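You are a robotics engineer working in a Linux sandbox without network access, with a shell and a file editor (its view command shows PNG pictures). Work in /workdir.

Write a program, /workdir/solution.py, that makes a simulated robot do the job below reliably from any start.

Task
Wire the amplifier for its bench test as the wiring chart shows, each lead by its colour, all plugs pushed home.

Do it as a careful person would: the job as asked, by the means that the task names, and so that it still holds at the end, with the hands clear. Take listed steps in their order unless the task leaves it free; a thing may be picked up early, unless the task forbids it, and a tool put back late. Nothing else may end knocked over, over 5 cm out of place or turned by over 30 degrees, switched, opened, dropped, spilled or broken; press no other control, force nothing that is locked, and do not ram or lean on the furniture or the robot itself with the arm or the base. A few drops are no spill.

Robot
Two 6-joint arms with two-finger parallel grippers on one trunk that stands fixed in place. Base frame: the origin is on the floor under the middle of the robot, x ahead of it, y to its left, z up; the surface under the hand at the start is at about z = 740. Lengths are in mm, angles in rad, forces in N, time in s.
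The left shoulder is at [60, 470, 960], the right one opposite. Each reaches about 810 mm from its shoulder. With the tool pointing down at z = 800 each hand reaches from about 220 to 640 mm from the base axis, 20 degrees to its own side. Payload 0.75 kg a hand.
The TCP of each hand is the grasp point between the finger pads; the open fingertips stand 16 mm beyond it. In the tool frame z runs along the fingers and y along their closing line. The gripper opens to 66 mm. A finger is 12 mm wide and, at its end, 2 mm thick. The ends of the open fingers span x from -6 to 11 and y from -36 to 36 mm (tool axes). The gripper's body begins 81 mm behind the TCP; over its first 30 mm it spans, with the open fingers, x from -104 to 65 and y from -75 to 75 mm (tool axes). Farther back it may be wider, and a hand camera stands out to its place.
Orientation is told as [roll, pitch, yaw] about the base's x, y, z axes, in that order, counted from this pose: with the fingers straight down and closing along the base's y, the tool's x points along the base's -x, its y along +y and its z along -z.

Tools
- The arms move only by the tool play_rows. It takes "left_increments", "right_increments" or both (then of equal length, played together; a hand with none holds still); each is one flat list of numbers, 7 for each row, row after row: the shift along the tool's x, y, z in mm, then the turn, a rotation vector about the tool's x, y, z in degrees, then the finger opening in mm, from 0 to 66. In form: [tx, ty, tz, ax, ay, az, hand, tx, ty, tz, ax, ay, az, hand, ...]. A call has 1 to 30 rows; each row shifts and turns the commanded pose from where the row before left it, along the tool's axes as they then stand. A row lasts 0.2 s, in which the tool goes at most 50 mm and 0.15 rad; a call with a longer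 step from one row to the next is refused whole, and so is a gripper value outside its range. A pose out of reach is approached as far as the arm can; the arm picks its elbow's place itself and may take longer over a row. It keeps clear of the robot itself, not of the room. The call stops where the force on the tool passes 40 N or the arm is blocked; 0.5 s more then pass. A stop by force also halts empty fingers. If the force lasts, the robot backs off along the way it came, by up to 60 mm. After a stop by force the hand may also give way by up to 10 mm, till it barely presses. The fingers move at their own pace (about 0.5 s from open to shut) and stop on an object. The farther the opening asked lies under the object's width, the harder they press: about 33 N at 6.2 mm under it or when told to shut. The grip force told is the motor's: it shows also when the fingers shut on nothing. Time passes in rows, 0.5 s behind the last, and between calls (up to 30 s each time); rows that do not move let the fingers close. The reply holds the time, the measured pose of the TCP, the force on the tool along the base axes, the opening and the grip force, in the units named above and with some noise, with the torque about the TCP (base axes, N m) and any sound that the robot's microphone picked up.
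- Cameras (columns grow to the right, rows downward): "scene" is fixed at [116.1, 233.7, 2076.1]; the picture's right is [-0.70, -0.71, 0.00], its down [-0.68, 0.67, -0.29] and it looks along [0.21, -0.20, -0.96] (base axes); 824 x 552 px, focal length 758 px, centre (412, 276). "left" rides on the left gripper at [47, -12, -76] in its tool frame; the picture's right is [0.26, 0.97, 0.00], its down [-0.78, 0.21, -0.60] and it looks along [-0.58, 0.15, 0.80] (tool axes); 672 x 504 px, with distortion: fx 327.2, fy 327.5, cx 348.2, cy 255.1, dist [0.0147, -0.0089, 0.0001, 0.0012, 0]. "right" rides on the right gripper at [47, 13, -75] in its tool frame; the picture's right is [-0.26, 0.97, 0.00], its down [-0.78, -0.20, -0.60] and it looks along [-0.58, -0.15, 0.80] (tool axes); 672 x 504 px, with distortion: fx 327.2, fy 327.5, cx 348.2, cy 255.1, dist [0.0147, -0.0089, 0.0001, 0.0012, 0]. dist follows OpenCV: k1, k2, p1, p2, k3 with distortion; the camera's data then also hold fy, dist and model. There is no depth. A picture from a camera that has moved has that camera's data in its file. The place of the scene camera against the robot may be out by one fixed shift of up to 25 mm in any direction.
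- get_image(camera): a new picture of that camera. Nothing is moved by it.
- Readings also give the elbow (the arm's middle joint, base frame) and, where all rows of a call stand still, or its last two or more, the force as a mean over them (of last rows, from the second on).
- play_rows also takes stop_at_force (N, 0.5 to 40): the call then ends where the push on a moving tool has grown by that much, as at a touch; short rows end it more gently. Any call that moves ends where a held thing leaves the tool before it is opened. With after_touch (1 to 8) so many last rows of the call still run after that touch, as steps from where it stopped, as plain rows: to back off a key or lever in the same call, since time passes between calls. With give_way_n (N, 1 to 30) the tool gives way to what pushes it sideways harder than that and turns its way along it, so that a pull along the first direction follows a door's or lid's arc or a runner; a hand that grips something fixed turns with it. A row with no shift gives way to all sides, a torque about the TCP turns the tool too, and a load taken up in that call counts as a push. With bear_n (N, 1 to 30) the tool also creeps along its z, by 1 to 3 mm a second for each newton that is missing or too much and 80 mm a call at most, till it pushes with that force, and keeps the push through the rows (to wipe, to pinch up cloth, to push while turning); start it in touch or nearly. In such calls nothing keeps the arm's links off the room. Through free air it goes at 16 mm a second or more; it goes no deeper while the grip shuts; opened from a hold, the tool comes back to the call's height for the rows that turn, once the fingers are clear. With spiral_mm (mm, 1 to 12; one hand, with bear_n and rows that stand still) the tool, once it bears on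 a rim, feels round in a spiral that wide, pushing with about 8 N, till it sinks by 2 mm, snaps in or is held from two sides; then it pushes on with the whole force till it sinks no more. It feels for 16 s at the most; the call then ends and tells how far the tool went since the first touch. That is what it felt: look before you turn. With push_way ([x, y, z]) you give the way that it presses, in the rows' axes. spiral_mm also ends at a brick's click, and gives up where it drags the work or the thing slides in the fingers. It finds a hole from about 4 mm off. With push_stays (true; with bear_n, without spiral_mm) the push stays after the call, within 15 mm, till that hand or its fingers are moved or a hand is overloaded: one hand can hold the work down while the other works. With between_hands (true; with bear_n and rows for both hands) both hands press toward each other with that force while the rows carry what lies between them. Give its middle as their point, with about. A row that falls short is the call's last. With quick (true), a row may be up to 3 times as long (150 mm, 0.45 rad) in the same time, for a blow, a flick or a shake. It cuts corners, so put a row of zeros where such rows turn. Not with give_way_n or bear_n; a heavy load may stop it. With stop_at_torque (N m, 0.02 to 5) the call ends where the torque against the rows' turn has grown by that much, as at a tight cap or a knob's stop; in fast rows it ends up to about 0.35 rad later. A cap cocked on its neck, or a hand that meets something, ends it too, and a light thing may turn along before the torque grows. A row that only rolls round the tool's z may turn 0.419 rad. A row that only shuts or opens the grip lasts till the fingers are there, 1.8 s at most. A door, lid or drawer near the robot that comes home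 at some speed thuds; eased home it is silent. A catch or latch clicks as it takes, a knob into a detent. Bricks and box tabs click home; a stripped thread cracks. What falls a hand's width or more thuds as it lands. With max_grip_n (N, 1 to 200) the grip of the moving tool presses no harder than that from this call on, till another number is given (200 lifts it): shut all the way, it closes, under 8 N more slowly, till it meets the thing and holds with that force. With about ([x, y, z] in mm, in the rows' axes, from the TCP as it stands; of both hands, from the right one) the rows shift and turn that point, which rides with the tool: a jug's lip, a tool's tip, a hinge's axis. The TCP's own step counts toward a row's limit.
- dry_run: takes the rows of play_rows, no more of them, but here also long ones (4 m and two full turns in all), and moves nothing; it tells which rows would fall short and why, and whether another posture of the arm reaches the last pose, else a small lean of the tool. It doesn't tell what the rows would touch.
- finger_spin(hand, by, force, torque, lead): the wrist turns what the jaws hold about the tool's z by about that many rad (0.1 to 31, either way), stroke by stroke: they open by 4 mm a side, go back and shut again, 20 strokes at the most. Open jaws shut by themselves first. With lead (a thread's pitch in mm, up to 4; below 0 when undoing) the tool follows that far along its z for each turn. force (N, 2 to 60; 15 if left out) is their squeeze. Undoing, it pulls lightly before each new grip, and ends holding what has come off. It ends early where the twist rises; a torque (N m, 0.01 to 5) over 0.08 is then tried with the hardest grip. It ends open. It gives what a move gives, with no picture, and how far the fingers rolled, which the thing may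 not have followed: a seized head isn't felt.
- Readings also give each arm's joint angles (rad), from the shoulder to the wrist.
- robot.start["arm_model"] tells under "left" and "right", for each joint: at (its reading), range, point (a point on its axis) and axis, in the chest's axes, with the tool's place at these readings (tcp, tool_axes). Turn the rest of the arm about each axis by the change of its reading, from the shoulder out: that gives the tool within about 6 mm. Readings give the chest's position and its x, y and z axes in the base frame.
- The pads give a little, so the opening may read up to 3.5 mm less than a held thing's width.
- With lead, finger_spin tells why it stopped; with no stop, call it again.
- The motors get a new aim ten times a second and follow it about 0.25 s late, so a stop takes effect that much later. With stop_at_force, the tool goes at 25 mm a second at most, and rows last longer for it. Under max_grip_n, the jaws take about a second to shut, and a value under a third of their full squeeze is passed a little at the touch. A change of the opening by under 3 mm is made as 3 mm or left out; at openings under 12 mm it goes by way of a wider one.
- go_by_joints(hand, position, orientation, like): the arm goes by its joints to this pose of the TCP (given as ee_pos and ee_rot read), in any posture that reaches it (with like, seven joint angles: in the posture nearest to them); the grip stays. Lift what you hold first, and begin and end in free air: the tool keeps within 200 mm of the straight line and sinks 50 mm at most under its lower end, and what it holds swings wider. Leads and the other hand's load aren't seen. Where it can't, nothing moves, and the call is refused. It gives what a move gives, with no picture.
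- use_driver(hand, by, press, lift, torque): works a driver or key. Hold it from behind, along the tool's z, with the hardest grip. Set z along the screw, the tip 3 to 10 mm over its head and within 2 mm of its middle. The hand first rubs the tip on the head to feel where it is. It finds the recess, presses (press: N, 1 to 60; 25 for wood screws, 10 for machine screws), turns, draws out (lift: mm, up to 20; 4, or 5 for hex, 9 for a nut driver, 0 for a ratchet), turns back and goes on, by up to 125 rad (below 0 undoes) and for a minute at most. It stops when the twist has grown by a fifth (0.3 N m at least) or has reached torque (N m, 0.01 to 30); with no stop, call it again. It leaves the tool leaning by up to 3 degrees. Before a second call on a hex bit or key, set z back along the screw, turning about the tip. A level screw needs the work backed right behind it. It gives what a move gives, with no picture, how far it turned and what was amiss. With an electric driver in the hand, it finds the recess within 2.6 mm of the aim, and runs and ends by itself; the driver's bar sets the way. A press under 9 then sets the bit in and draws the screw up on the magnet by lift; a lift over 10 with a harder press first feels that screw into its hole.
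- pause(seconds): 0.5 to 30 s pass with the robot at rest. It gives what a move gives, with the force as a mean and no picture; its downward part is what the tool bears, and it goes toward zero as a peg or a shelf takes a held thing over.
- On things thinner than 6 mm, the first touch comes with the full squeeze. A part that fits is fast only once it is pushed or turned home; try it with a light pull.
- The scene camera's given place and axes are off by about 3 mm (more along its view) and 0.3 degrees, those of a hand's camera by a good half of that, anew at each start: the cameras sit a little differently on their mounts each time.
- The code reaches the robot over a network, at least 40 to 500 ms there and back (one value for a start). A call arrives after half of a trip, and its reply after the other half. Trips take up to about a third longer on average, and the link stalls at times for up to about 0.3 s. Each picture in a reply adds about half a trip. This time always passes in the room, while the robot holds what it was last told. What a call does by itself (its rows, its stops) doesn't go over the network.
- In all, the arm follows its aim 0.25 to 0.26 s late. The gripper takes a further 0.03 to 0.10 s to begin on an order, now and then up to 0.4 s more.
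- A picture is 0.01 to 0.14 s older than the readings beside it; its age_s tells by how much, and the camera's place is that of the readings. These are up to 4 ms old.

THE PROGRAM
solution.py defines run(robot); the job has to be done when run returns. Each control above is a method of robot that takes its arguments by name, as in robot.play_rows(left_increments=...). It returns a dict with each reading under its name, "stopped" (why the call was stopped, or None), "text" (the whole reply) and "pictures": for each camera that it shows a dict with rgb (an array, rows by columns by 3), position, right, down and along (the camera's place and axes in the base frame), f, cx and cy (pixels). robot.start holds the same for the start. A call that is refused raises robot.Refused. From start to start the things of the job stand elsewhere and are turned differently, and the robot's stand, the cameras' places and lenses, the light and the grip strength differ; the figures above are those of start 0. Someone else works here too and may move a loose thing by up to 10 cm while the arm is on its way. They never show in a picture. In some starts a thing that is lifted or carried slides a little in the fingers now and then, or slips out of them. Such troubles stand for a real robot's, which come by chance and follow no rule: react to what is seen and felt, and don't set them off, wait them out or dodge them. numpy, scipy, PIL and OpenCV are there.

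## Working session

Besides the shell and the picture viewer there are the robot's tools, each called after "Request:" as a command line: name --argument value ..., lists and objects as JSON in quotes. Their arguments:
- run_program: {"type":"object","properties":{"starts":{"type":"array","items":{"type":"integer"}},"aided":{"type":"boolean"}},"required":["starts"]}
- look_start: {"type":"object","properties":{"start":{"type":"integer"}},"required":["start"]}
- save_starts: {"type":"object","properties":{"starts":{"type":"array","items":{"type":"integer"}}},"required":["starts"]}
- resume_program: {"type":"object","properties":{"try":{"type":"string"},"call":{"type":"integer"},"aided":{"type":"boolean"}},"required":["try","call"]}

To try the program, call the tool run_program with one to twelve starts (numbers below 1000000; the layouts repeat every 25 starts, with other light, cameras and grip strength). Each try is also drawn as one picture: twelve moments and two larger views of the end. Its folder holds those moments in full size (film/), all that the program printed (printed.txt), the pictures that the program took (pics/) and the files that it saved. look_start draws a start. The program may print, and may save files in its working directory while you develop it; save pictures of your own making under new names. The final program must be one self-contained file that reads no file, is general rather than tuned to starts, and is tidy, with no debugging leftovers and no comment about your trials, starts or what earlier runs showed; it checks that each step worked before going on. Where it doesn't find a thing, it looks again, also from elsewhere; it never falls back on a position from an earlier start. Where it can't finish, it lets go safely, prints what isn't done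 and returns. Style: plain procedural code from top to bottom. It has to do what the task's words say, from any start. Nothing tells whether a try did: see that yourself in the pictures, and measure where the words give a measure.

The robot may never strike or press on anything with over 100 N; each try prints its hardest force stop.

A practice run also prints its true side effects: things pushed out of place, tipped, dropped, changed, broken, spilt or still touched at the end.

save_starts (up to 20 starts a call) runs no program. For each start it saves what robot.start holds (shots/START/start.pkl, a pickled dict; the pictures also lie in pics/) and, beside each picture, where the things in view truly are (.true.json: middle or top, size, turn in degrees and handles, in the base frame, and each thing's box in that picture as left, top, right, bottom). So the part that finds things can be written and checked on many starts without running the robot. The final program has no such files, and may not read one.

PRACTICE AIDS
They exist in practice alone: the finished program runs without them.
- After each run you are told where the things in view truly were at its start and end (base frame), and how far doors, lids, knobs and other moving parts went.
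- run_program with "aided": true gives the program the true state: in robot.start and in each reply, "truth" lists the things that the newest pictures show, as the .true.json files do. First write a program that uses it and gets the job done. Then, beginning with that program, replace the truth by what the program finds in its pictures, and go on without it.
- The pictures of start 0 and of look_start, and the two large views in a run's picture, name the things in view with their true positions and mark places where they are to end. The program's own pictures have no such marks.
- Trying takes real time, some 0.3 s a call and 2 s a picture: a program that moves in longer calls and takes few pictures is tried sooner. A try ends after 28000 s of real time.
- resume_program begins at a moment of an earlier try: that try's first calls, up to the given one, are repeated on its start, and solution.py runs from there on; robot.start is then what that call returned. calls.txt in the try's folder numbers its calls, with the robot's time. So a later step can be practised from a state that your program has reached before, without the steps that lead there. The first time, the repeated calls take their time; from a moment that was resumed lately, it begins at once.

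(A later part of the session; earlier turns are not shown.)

View /workdir/v/a.png

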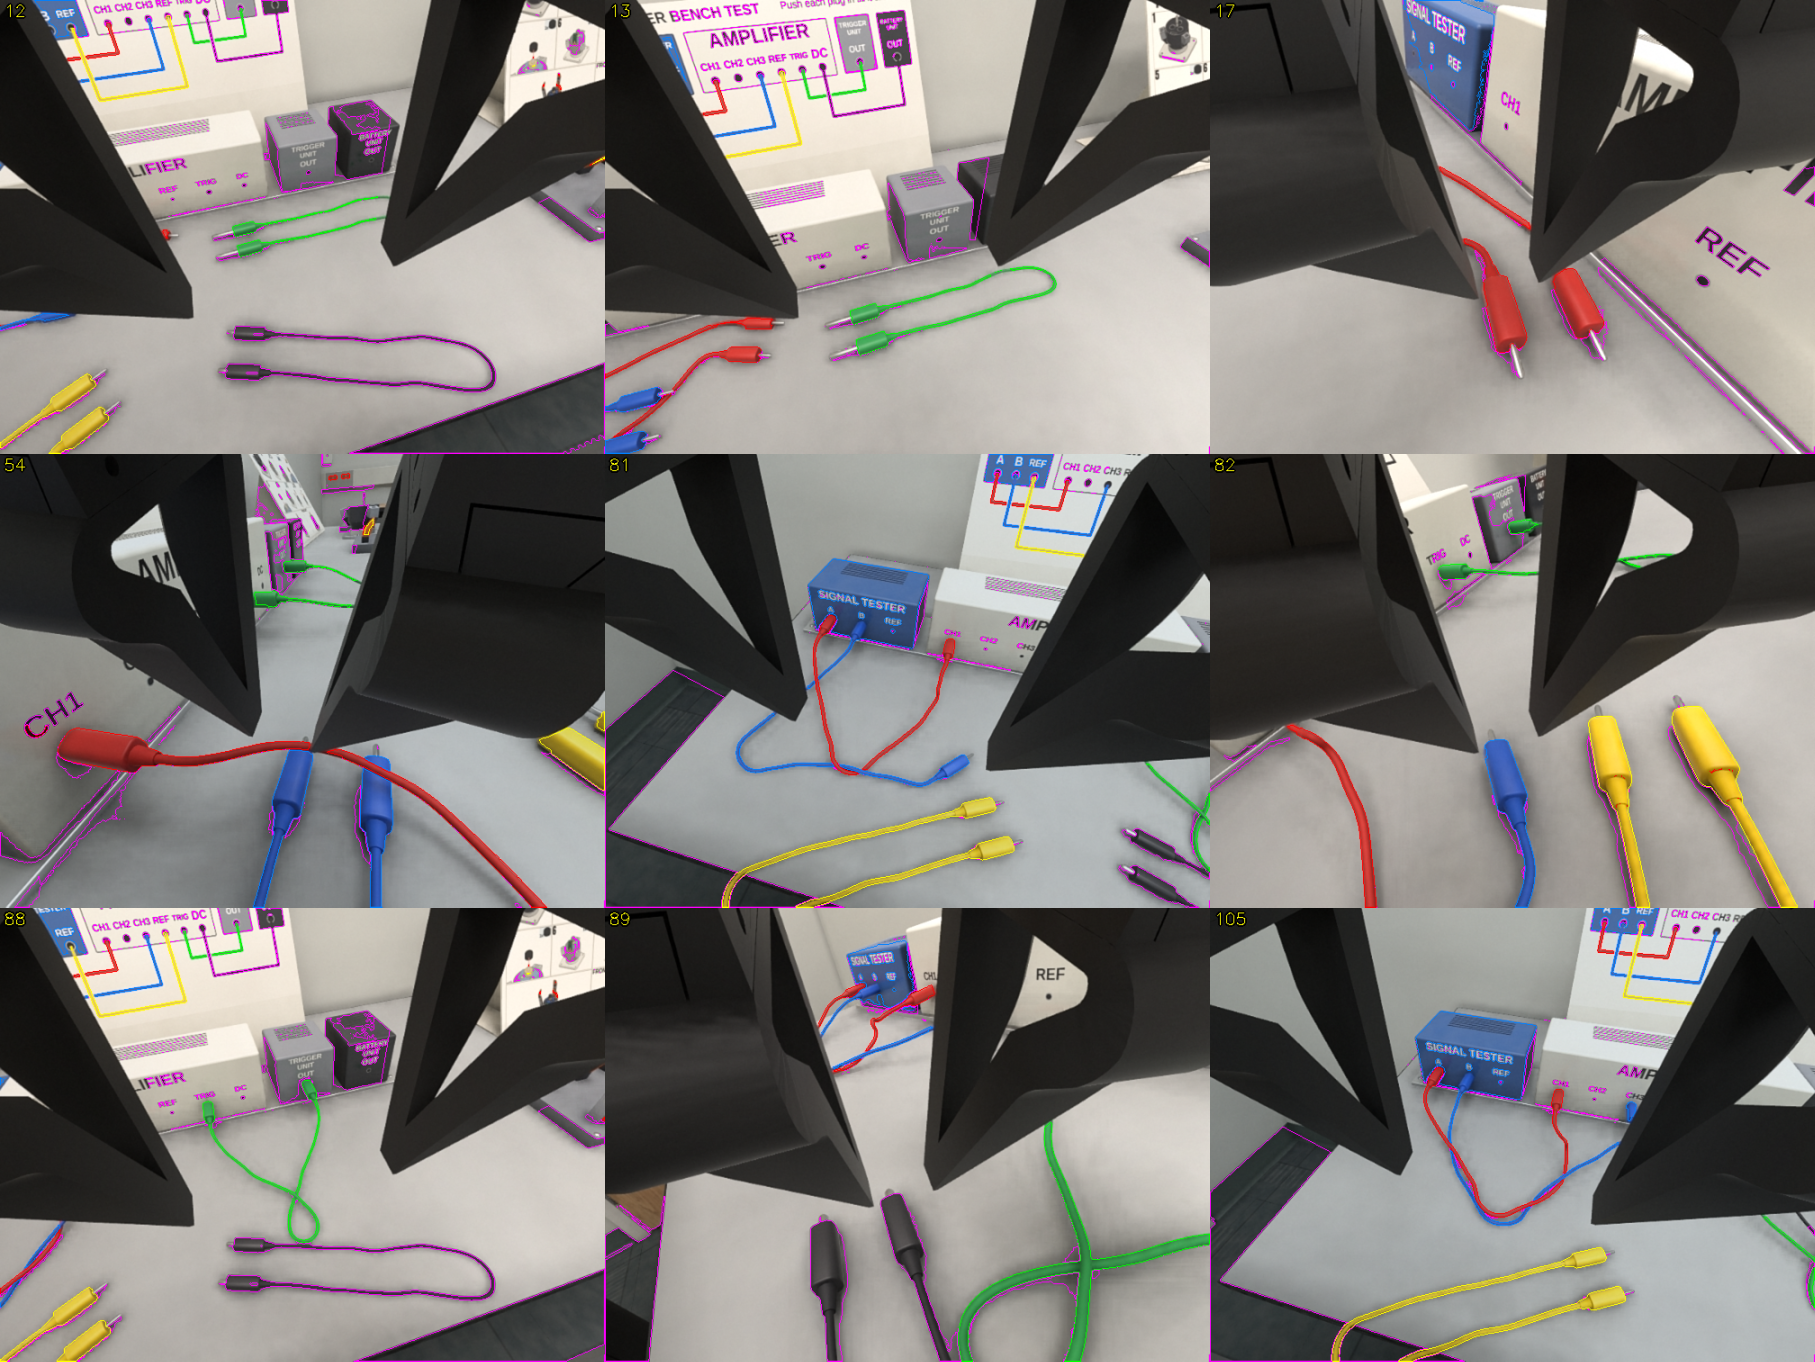

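```bash
cd /workdir && wc -l src/*.py && cat src/a_head.py
```

```text
  230 src/a_head.py
  284 src/b_see.py
  181 src/c_plug.py
  148 src/d_move.py
   98 src/e_plan.py
  265 src/f_steps.py
 1206 total
"""Wire the amplifier for its bench test.

The lettering on the boxes tells where the rig stands and how far each arm's readings are off.
Each plug is then found on the table, gripped by its body, measured in the fingers and pushed
into its socket till it snaps. Lengths are in mm and angles in rad, unless degrees are named.
"""
import itertools
import re

import cv2
import numpy as np
from scipy.optimize import least_squares
from scipy.spatial.transform import Rotation
import pickle, time, os  # DEV
np.set_printoptions(precision=1, suppress=True, linewidth=220)  # DEV
LOG = []  # DEV
def say(*a): print(*a, file=TRACE, flush=True)  # DEV
TRACE = open("trace.txt", "w")  # DEV

# The wiring chart: each lead's two sockets.
WIRING = {
    "red": ("tester A", "CH1"),
    "blue": ("tester B", "CH3"),
    "yellow": ("tester REF", "REF"),
    "green": ("trigger OUT", "TRIG"),
    "black": ("battery OUT", "DC"),
}

# The rig's frame lies amid the amplifier's sockets: x into the fronts, y to the left, z up.
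TABLE = 740.0
SOCKET_HEIGHT = 38.0
SOCKETS = {  # y, diameter of the hole
    "tester A": (320, 4.4), "tester B": (270, 4.4), "tester REF": (220, 4.4),
    "CH1": (130, 4.4), "CH2": (78, 4.4), "CH3": (26, 4.4), "REF": (-26, 4.4),
    "TRIG": (-78, 7.0), "DC": (-130, 6.0), "trigger OUT": (-230, 7.0), "battery OUT": (-335, 6.0),
}
BOXES = [  # y, half width, z of the top, grey of the front
    (270, 85, 54, 65), (0, 165, 70, 170), (-230, 45, 54, 110), (-335, 40, 54, 50),
]
TITLES = [  # text, y, z, size of the type
    ("SIGNAL TESTER", 270, 41.4, 16.6), ("AMPLIFIER", 0, 54.1, 22.7),
    ("TRIGGER", -230, 44, 11.1), ("UNIT", -230, 32, 11.1),
    ("BATTERY", -335, 44, 11.0), ("UNIT", -335, 32, 11.1),
]
LETTERING = TITLES + [(name.split()[-1], y, 17.1, 12.5) for name, (y, _) in SOCKETS.items()]
LETTER_WIDTHS = {"ABCDHNRU": 72, "EPSY": 67, "FLT": 61, "GO": 78, "I ": 28, "M": 83, "123": 56}
PANEL_SCALE = 3  # pixels per mm in the drawing of the fronts
PANEL_CORNER = (380, 90)  # y and z of that drawing's first pixel

# A plug's frame lies where its pin leaves its body, with x along the pin.
BODY, BOOT = 32.0, 10.0
PLUGS = {  # half width of the body, how square it is, pin length, pin radius, hue in degrees
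    "red": (6.35, 3.6, 14.0, 1.9, 358), "blue": (6.35, 3.6, 14.0, 1.9, 221),
    "yellow": (6.35, 3.6, 14.0, 1.9, 50), "green": (7.32, 3.6, 30.0, 3.2, 135),
    "black": (6.27, 4.4, 9.5, 2.75, None),
}

MAP_CORNER, MAP_SIZE = (170, -540), (420, 940)  # the part of the table that is mapped

# The hand, in the tool's frame.
OPEN = 66.0
FINGER = [  # sections: z, x from and to, y from and to (beyond half the opening)
    (16, -1, 8, 0, 2), (-38, -20, 17.5, 4, 25), (-50, -24, 27, 5, 27), (-62, -28, 29, 6, 28),
    (-81, -22, 22, 6, 28),
]
HAND_BLOCKS = [  # lowest and highest corners of the rail, the two cameras and the wrist
    ((-38, -75, -115), (32, 75, -81)), ((-112, -22, -145), (-40, 22, -81)),
    ((32, -26, -97), (65, 26, -68)), ((-36, -36, -230), (36, 36, -115)),
]

# The arms' joints, counted as in link_frames.
JOINT_AXES = (2, 1, 1, 2, 1, 2)
JOINT_LOW = np.array([-1.9, -0.6, 0.42, -2.9, 0.25, -2.9])
JOINT_HIGH = np.array([1.9, 1.33, 2.7, 2.9, 2.05, 2.9])
STIFFNESS = np.array([190, 330, 385, 70, 140, 20]) * 1000.0  # N mm per rad
LAG_GAINS = np.array([0.5, 0.8, 0.7, 0.3, 0.3, 0.3])
# How far an arm may be off: joint offsets, sag, shift and turn of its camera on the mount.
ARM_DOUBT = np.array([0.03, 0.02, 0.02, 0.05, 0.05, 0.05] + [0.008] * 4 + [1.5] * 3 + [0.004] * 3)
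RIG_GUESS = np.array([530.0, -110.0, TABLE + SOCKET_HEIGHT, 0.0])
RIG_DOUBT = np.array([80.0, 150.0, 1.0, 0.15])

# Places to look from: x, y, z, yaw and tilt of the tool in degrees.
PANEL_VIEWS = {
    "left": [(330, 60, 950, 0, 42), (370, 200, 920, 0, 40), (370, 90, 900, -45, 28),
             (350, -40, 900, -10, 35), (420, 150, 850, -5, 25), (370, 40, 890, 30, 25)],
    "right": [(330, -130, 950, 0, 42), (370, -330, 920, 0, 40), (370, -210, 900, 45, 25),
              (350, -10, 900, 10, 35), (420, -280, 850, 5, 25), (370, -170, 890, -30, 25)],
}
TABLE_VIEWS = [
    ("left", (350, 40, 980, 0, 15)), ("left", (250, 40, 980, 0, 8)),
    ("right", (350, -240, 980, 0, 15)), ("right", (250, -240, 980, 0, 8)),
    ("left", (370, 60, 960, -90, 10)), ("right", (370, -240, 960, 90, 10)),
    ("left", (370, 260, 960, -90, 10)), ("right", (370, -440, 960, 90, 10)),
]
PARKED = (290, 400, 1000)
HOVER = 55.0  # how far back along the fingers the hand waits before a grip
AWKWARD = 3.0  # the cost of a grip above which the plug is better laid down elsewhere first
CORD_REACH = 400.0  # how far a plug may be taken from its lead's other end


class Setback(Exception):
    """A step didn't work out."""


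# ---------------------------------------------------------------- poses and kinematics

def shift(x, y, z):
    T = np.eye(4)
    T[:3, 3] = x, y, z
    return T


def turn(axis, angle):
    """The turn about the x, y or z axis (0, 1, 2) for one angle or an array of them."""
    i, j = (axis + 1) % 3, (axis + 2) % 3
    T = np.zeros(np.shape(angle) + (4, 4))
    T[..., 3, 3] = T[..., axis, axis] = 1
    T[..., i, i] = T[..., j, j] = np.cos(angle)
    T[..., j, i] = np.sin(angle)
    T[..., i, j] = -np.sin(angle)
    return T


def twist(step):
    """The pose made of a shift and a rotation vector."""
    T = shift(*step[:3])
    T[:3, :3] = cv2.Rodrigues(np.array(step[3:], float))[0]
    return T


def untwist(T):
    return np.r_[T[:3, 3], Rotation.from_matrix(T[:3, :3]).as_rotvec()]


def inverse(T):
    return np.linalg.inv(T)


def place(T, points):
    return np.asarray(points, float) @ T[:3, :3].T + T[:3, 3]


def heading(T):
    return np.arctan2(T[1, 0], T[0, 0])


def lean(tilt, roll=0.0):
    """The tool pointing down, then forward by tilt and to the left by roll (degrees)."""
    return turn(0, np.radians(roll)) @ turn(1, np.pi - np.radians(tilt))


def link_frames(arm, q):
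    """The frames of the six joints and of the tool, for one posture or an array of them."""
    frames, T = [], shift(*arm["shoulder"])
    for axis, angle, length in zip(JOINT_AXES, np.moveaxis(q, -1, 0), arm["lengths"]):
        frames.append(T @ turn(axis, angle))
        T = frames[-1] @ shift(0, 0, length)
    return frames + [T]


def forward(arm, q):
    return link_frames(arm, q)[-1]


def levers(arm, q):
    """How the TCP moves with each joint."""
    *frames, tool = link_frames(arm, q)
    return np.stack([np.cross(F[..., :3, axis], tool[..., :3, 3] - F[..., :3, 3])
                     for F, axis in zip(frames, JOINT_AXES)], -2)


def posture(arm, T):
    """The joint angles for a tool pose; out of reach, the elbow comes out straight."""
    _, upper, fore, _, _, hand = arm["lengths"]
    x, y, z = T[:3, 3] - hand * T[:3, 2] - arm["shoulder"]
    cosine = (x * x + y * y + z * z - upper ** 2 - fore ** 2) / (2 * upper * fore)
    bend = np.arccos(np.clip(cosine, -1, 1))
    slope = np.arctan2(np.hypot(x, y), z)
    slope -= np.arctan2(fore * np.sin(bend), upper + fore * np.cos(bend))
    W = (turn(2, np.arctan2(y, x)) @ turn(1, slope + bend)).T @ T
    return np.array([np.arctan2(y, x), slope, bend, np.arctan2(W[1, 2], W[0, 2]),
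                     np.arccos(np.clip(W[2, 2], -1, 1)), np.arctan2(W[2, 1], -W[2, 0])])


def joint_errors(arm, q, errors):
    """True angles minus their readings: fixed offsets, and sag under the arm's weight."""
    return errors[:6] + levers(arm, q)[..., 2] / 400 * np.r_[0, errors[6:10], 0]


def true_tool(arm, q=None, errors=None):
    q = arm["q"] if q is None else q
    errors = arm["errors"] if errors is None else errors
    return forward(arm, q + joint_errors(arm, q, errors))


def readings_for(arm, T):
    """The joint readings at which the tool truly is at T."""
    q = posture(arm, T)
    return q - joint_errors(arm, q - arm["errors"][:6], arm["errors"])


def read_tool(reply, side):
    T = shift(*reply[side + "_ee_pos"])
    T[:3, :3] = Rotation.from_euler("xyz", reply[side + "_ee_rot"]).as_matrix()
    return T @ lean(0)


def new_arm(start, side):
    model, picture = start["arm_model"][side], start["pictures"][side]
    points = np.array(model["point"])
    shoulder, elbow, wrist = points[[1, 3, 5]]
    upper, fore, hand = np.linalg.norm(np.diff([shoulder, elbow, wrist, model["tcp"]], axis=0), axis=1)
    camera = shift(*picture["position"])
    axes = np.transpose([picture["right"], picture["down"], picture["along"]])
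    camera[:3, :3] = Rotation.from_matrix(axes).as_matrix()
    tool = read_tool(start, side)
    arm = {
        "side": side, "outward": 1 if side == "left" else -1,
        "shoulder": shoulder + start["chest position"], "lengths": (0, upper, fore, 0, 0, hand),
        "mount": inverse(tool) @ camera, "errors": np.zeros(len(ARM_DOUBT)),
        "lens": (picture["f"], picture.get("fy", picture["f"]), picture["cx"], picture["cy"]),
        "distortion": np.array(picture.get("dist", np.zeros(5)), float),
        "aim": tool, "opening": OPEN, "gap": start[side + "_finger_gap"], "load": np.zeros(6),
        "lag_up": np.array([3, -5, 2, 2, 3, 2]) / 1000, "lag_down": np.array([-3, -40, -13, -2, -3, -2]) / 1000,
        "held": None, "parked": False, "adrift": True, "fingertips": {-1: [], 1: []},
    }
    arm["q"] = posture(arm, tool)
    return arm
```

```bash
cd /workdir && cat src/b_see.py
```

```text
# ---------------------------------------------------------------- pictures

def look(job, arm):
    """A new picture from the arm's camera, with what is needed to place it."""
    rgb = job["robot"].get_image(camera=arm["side"])["pictures"][arm["side"]]["rgb"]
    LOG.append(dict(side=arm["side"], rgb=rgb, q=arm["q"].copy(), gap=arm["gap"], errors=arm["errors"].copy(), rig=job["rig"].copy(), held=arm["held"] and dict(arm["held"]), tag=job.get("tag"))); say("   PIC", len(LOG) - 1, job.get("tag"))  # DEV
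    return new_view(arm, np.ascontiguousarray(rgb, np.uint8))


def new_view(arm, rgb):
    grey = cv2.cvtColor(rgb, cv2.COLOR_RGB2GRAY).astype(np.float32)
    view = {"arm": arm, "q": arm["q"].copy(), "gap": arm["gap"], "rgb": rgb, "grey": grey}
    view["camera"] = camera_pose(arm, view["q"], arm["errors"])
    fingers = silhouette(view, [place(true_tool(arm), part) for part in finger_parts(arm["gap"], 2.0)])
    view["light"] = np.percentile(grey[~fingers], 70)
    table = np.median(rgb[abs(grey / view["light"] - 1) < 0.15][::16], 0)
    view["balanced"] = rgb * (view["light"] / table).astype(np.float32)
    dull = np.ptp(rgb, axis=2) < 14 + 0.3 * grey
    view["blind"] = grow(fingers & dull & (grey < 0.65 * view["light"]), 2)
    return view


def camera_pose(arm, q, errors):
    return true_tool(arm, q, errors) @ arm["mount"] @ twist(errors[10:])


def to_pixels(arm, points):
    """Pixels of points that are given in the camera's frame."""
    fx, fy, cx, cy = arm["lens"]
    k1, k2, p1, p2, _ = arm["distortion"]
    depth = np.maximum(points[..., 2], 1.0)
    x, y = points[..., 0] / depth, points[..., 1] / depth
    xd, yd = np.clip(x, -1.5, 1.5), np.clip(y, -1.5, 1.5)
    r = xd * xd + yd * yd
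    radial = 1 + k1 * r + k2 * r * r
    return np.stack([fx * (x * radial + 2 * p1 * xd * yd + p2 * (r + 2 * xd * xd)) + cx,
                     fy * (y * radial + 2 * p2 * xd * yd + p1 * (r + 2 * yd * yd)) + cy], -1)


def project(view, points):
    return to_pixels(view["arm"], place(inverse(view["camera"]), points))


def cast(view, pixels, axis, level, frame=np.eye(4)):
    """Where the rays of these pixels meet the plane on which the frame's coordinate has that level."""
    fx, fy, cx, cy = view["arm"]["lens"]
    matrix = np.array([[fx, 0, cx], [0, fy, cy], [0, 0, 1.0]])
    flat = cv2.undistortPoints(np.array(pixels, float).reshape(-1, 1, 2), matrix, view["arm"]["distortion"])
    camera = inverse(frame) @ view["camera"]
    rays = np.c_[flat[:, 0], np.ones(len(flat))] @ camera[:3, :3].T
    return camera[:3, 3] + rays * ((level - camera[axis, 3]) / rays[:, axis])[:, None]


def sample(image, pixels, outside=0.0):
    grid = np.float32(pixels).reshape(len(pixels), -1, 2)
    values = cv2.remap(np.float32(image), grid, None, cv2.INTER_LINEAR, borderValue=outside)
    return values.reshape(pixels.shape[:-1])


def grow(mask, radius):
    disc = cv2.getStructuringElement(cv2.MORPH_ELLIPSE, (2 * radius + 1, 2 * radius + 1))
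    return cv2.dilate(mask.astype(np.uint8), disc) > 0


def silhouette(view, parts):
    """The pixels that convex parts cover."""
    mask = np.zeros(view["grey"].shape, np.uint8)
    for part in parts:
        corners = np.clip(project(view, part), -20000, 20000) * 8
        cv2.fillConvexPoly(mask, cv2.convexHull(corners.astype(np.int32)), 1, cv2.LINE_8, 3)
    return mask > 0


def finger_parts(gap, margin=0.0):
    """Both fingers as convex pieces in the tool's frame, each made of two rings of four corners."""
    rings = np.array([[(x, gap / 2 + y, z + margin) for x in (x0 - margin, x1 + margin)
                       for y in (y0 - margin, y1 + margin)] for z, x0, x1, y0, y1 in FINGER])
    return [np.vstack(pair) * [1, side, 1] for side in (-1, 1) for pair in zip(rings, rings[1:])]


def fingertip_pixels(arm, errors, side, inward=0.0):
    """Where the rear corner of a wide open fingertip shows, or a point of the finger that far within."""
    corner = np.array([FINGER[0][2], side * OPEN / 2, FINGER[0][0]]) + inward * np.array([-0.2, 0.3 * side, -1])
    return to_pixels(arm, place(inverse(arm["mount"] @ twist(errors[10:])), corner))


def note_fingertips(view):
    """Keep the pixels of the open fingertips that stand out in a picture: they tell how the camera sits."""
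    arm = view["arm"]
    for side, tips in arm["fingertips"].items():
        expected, within = (fingertip_pixels(arm, arm["errors"], side, inward) for inward in (0, 10))
        grid = expected + np.mgrid[-24:24:0.25, -24:24:0.25].T
        grey = sample(view["grey"], grid)
        dark, bright = np.percentile(grey, (5, 70))
        _, labels = cv2.connectedComponents(np.uint8(grey < (dark + bright) / 2))
        finger = grid[labels == np.argmax(np.bincount(labels[labels > 0], minlength=1))]
        tip = finger[np.argmax(finger @ (expected - within))]
        if bright > 2 * dark and abs(tip - expected).max() < 18:
            tips.append(tip)
    say("   tips", [np.array(t[-1]) for t in arm["fingertips"].values() if t], [fingertip_pixels(arm, arm["errors"], side) for side in (-1, 1)])  # DEV


# ---------------------------------------------------------------- the rig

def rig_frame(rig):
    return shift(*rig[:3]) @ turn(2, rig[3])


def draw_text(text):
    """White on black, 100 pixels to the size of the type."""
    cells = []
    for letter in text:
        width = next(w for letters, w in LETTER_WIDTHS.items() if letter in letters)
        cell = np.zeros((69, width), np.uint8)
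        if letter != " ":
            canvas = np.zeros((160, 160), np.uint8)
            cv2.putText(canvas, letter, (20, 130), cv2.FONT_HERSHEY_SIMPLEX, 3.4, 255, 11, cv2.LINE_AA)
            x, y, w, h = cv2.boundingRect(canvas)
            left = 2 if letter in "ATY" else 4 if letter in "CGOS23" else 6
            right = 20 if letter == "1" else 6 if letter in "HIMNU" else 3
            cell[:, left:width - right] = cv2.resize(canvas[y:y + h, x:x + w], (width - left - right, 69),
                                                     interpolation=cv2.INTER_AREA)
        cells.append(cell)
    return cv2.GaussianBlur(np.hstack(cells).astype(np.float32) / 255, (0, 0), 1.5)


def draw_panel():
    """A grey drawing of the boxes' fronts, and its landmarks: name, y, z, half width, half height."""
    y, z = np.meshgrid(PANEL_CORNER[0] - np.arange(780 * PANEL_SCALE) / PANEL_SCALE,
                       PANEL_CORNER[1] - np.arange(120 * PANEL_SCALE) / PANEL_SCALE)
    drawing = np.full(y.shape, 128.0)
    for middle, half, top, grey in BOXES:
        drawing[(abs(y - middle) < half) & (z < top)] = grey
    ink = np.where(drawing > 150, 30, 200)
    marks = []
    for text, ty, tz, size in LETTERING:
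        letters = draw_text(text)
        rows, columns = letters.shape
        cover = sample(letters, np.stack([(ty - y) * 100 / size + (columns - 1) / 2,
                                          (tz - z) * 98 / size + (rows - 1) / 2], -1))
        drawing += cover * (ink - drawing)
        width = columns * size / 100
        pieces = int(np.ceil(width / 35))
        marks += [(text, round(ty + width * ((k + 0.5) / pieces - 0.5)), round(tz),
                   round(width / pieces / 2) + 2, round(size * 0.35) + 2) for k in range(pieces)]
    for name, (sy, hole) in SOCKETS.items():
        distance = np.hypot(y - sy, z)
        for radius, grey in ((hole / 2 + 0.7, 110), (hole / 2, 28)):
            drawing += np.clip((radius - distance) * PANEL_SCALE + 0.5, 0, 1) * (grey - drawing)
        marks.append((name + " socket", sy, 0, 6, 6))
    return drawing.astype(np.float32), marks


def match_patch(job, view, frame, patch, reach, share=0.75, stride=1):
    """Seek a patch of the drawing (y, z, half width, half height) on the plane of the frame.

    At least that share of it must be in sight. Gives the likeness and the place found, in the frame.
    """
    y, z, half_y, half_z = patch
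    distance = np.linalg.norm(place(frame, [0, y, z]) - view["camera"][:3, 3])
    column, row = (PANEL_CORNER[0] - y) * PANEL_SCALE, (PANEL_CORNER[1] - z) * PANEL_SCALE
    w, h = half_y * PANEL_SCALE, half_z * PANEL_SCALE
    model = job["drawing"][row - h:row + h + 1, column - w:column + w + 1]
    blur = PANEL_SCALE * min(0.65 * distance / view["arm"]["lens"][0], 1.5)
    model = cv2.GaussianBlur(model, (0, 0), blur, borderType=cv2.BORDER_REPLICATE)[::stride, ::stride]
    model = model - model.mean()
    step = stride / PANEL_SCALE
    ys, zs = np.meshgrid(y + half_y + reach - step * np.arange(model.shape[1] + round(2 * reach / step)),
                         z + half_z + reach - step * np.arange(model.shape[0] + round(2 * reach / step)))
    pixels = project(view, place(frame, np.stack([0 * ys, ys, zs], -1)))
    seen = (sample(view["blind"], pixels, 1.0) < 0.01).astype(np.float32)
    if seen.sum() < share * model.size / 2:
        return 0.0, None
    image = (sample(view["grey"], pixels) - 128) * seen
    ones = np.ones_like(model)
    count, sum_i, sum_ii, sum_m, sum_mm, sum_im = (
        cv2.matchTemplate(a, b, cv2.TM_CCORR) for a, b in
        ((seen, ones), (image, ones), (image ** 2, ones), (seen, model), (seen, model ** 2), (image, model)))
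    count = np.maximum(count, 1)
    spread_i, spread_m = sum_ii - sum_i ** 2 / count, sum_mm - sum_m ** 2 / count
    likeness = (sum_im - sum_i * sum_m / count) / np.sqrt(np.maximum(spread_i * spread_m, 1))
    usable = (spread_m > share * (model ** 2).sum()) & (spread_i > 0.03 * spread_m)
    r, c = np.unravel_index(np.argmax(likeness * usable), likeness.shape)
    around = likeness[max(r - 1, 0):r + 2, max(c - 1, 0):c + 2]
    if not usable[r, c] or around.shape != (3, 3):
        return 0.0, None
    return likeness[r, c], np.array([0, y + reach - step * (c + peak(*around[1])),
                                     z + reach - step * (r + peak(*around[:, 1]))])


def peak(before, at, after):
    """The offset of the top of the parabola through three values."""
    return np.clip((before - after) / (2 * np.minimum(before - 2 * at + after, -1e-9)), -0.5, 0.5)


def find_title(job, view):
    """Seek the widest titles far from where they are expected; gives the two ends of the best."""
    best = (0.0, None, None)
    for text, y, z, size in TITLES[:2]:
        half = round(draw_text(text).shape[1] * size / 200)
        patch = (y, round(z), half, round(size * 0.35) + 2)
        for depth in range(-60, 61, 15):
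            for roll in np.radians([-7.5, -4.5, -1.5, 1.5, 4.5, 7.5]):
                frame = rig_frame(job["rig"]) @ shift(depth, y, z) @ turn(0, roll) @ shift(0, -y, -z)
                likeness, found = match_patch(job, view, frame, patch, 130, stride=3)
                if likeness > best[0]:
                    ends = np.array([[0, -half, 0], [0, half, 0]])
                    best = likeness, ends + [0, *patch[:2]], project(view, place(frame, found + ends))
    say("   title", best[0], best[1] is not None and best[1].mean(0))  # DEV
    return best[1:] if best[0] > 0.55 else None


def find_marks(job, view, reach):
    """The landmarks in a picture: their places on the rig and their pixels."""
    frame, points, pixels = rig_frame(job["rig"]), [], []
    camera = place(inverse(frame), view["camera"][:3, 3])
    for name, *patch in job["marks"]:
        point = np.array([0, *patch[:2]])
        distance = np.linalg.norm(point - camera)
        if name.endswith("socket") and (reach > 6 or distance > 260 or name[:-7] in job["plugged"]):
            continue
        if distance < 480 and -camera[0] > 0.4 * distance:
            likeness, found = match_patch(job, view, frame, patch, reach)
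            if likeness > 0.7:
                points.append(point)
                pixels.append(project(view, place(frame, found)))
    return np.reshape(points, (-1, 3)), np.reshape(pixels, (-1, 2))


def misses(arm, rig, errors, sightings):
    """How many pixels the landmarks lie from where these figures put them."""
    postures, points, pixels = zip(*sightings)
    to_camera = inverse(camera_pose(arm, np.array(postures), errors)) @ rig_frame(rig)
    to_camera = np.repeat(to_camera, [len(p) for p in points], axis=0)
    local = np.einsum("nij,nj->ni", to_camera[:, :3, :3], np.vstack(points)) + to_camera[:, :3, 3]
    return to_pixels(arm, local) - np.vstack(pixels)


def calibrate(job, tolerance):
    """Fit the rig's place and both arms' errors to all the landmarks seen so far."""
    arms = list(job["arms"].values())
    doubt = np.r_[RIG_DOUBT, ARM_DOUBT, ARM_DOUBT]
    guess = np.r_[RIG_GUESS, 0 * ARM_DOUBT, 0 * ARM_DOUBT]
    tips = [(k, side, np.median(seen, 0)) for k, arm in enumerate(arms)
            for side, seen in arm["fingertips"].items() if len(seen) >= 3]

    def residuals(x):
        rig, *errors = np.split(guess + x * doubt, [4, 4 + len(ARM_DOUBT)])
        off = np.vstack([misses(arm, rig, e, job["sightings"][arm["side"]])
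                         for arm, e in zip(arms, errors) if job["sightings"][arm["side"]]]
                        + [2 * (fingertip_pixels(arms[k], errors[k], side) - tip) for k, side, tip in tips])
        size = (off ** 2).sum(1, keepdims=True) / tolerance ** 2 + 1e-9
        return np.r_[(off * np.sqrt(np.log1p(size) / size)).ravel(), x]

    now = np.r_[job["rig"], arms[0]["errors"], arms[1]["errors"]]
    fit = least_squares(residuals, (now - guess) / doubt, method="lm", ftol=1e-4, max_nfev=800)
    job["rig"], arms[0]["errors"], arms[1]["errors"] = np.split(guess + fit.x * doubt, [4, 4 + len(ARM_DOUBT)])


def register(job, view, reaches, from_title=False):
    """Add a picture's landmarks to the calibration, if enough of them agree."""
    arm = view["arm"]
    sightings = job["sightings"][arm["side"]]
    before = job["rig"], [a["errors"] for a in job["arms"].values()], list(sightings)
    for reach in ([None] if from_title else []) + list(reaches):
        marks = find_title(job, view) if reach is None else find_marks(job, view, reach)
        if marks is None or len(marks[0]) < 2:
            break
        sightings[:] = before[2] + [(view["q"], *marks)]
        calibrate(job, 100.0 if reach is None else reach / 2)
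        view["camera"] = camera_pose(arm, view["q"], arm["errors"])
    else:
        off = np.linalg.norm(misses(arm, job["rig"], arm["errors"], sightings[-1:]), axis=1)
        say("   marks", len(off), "good", (off < 2.5).sum(), "median %.2f" % np.median(off), "rig", job["rig"] * [1, 1, 1, 57.3], np.degrees(arm["errors"][:10]), arm["errors"][10:13])  # DEV
        if (off < 2.5).sum() >= max(6 if from_title else 2, 0.6 * len(off)):
            return True
    say("   not registered")  # DEV
    job["rig"], errors, sightings[:] = before
    for other, kept in zip(job["arms"].values(), errors):
        other["errors"] = kept
    view["camera"] = camera_pose(arm, view["q"], arm["errors"])
    return False
```

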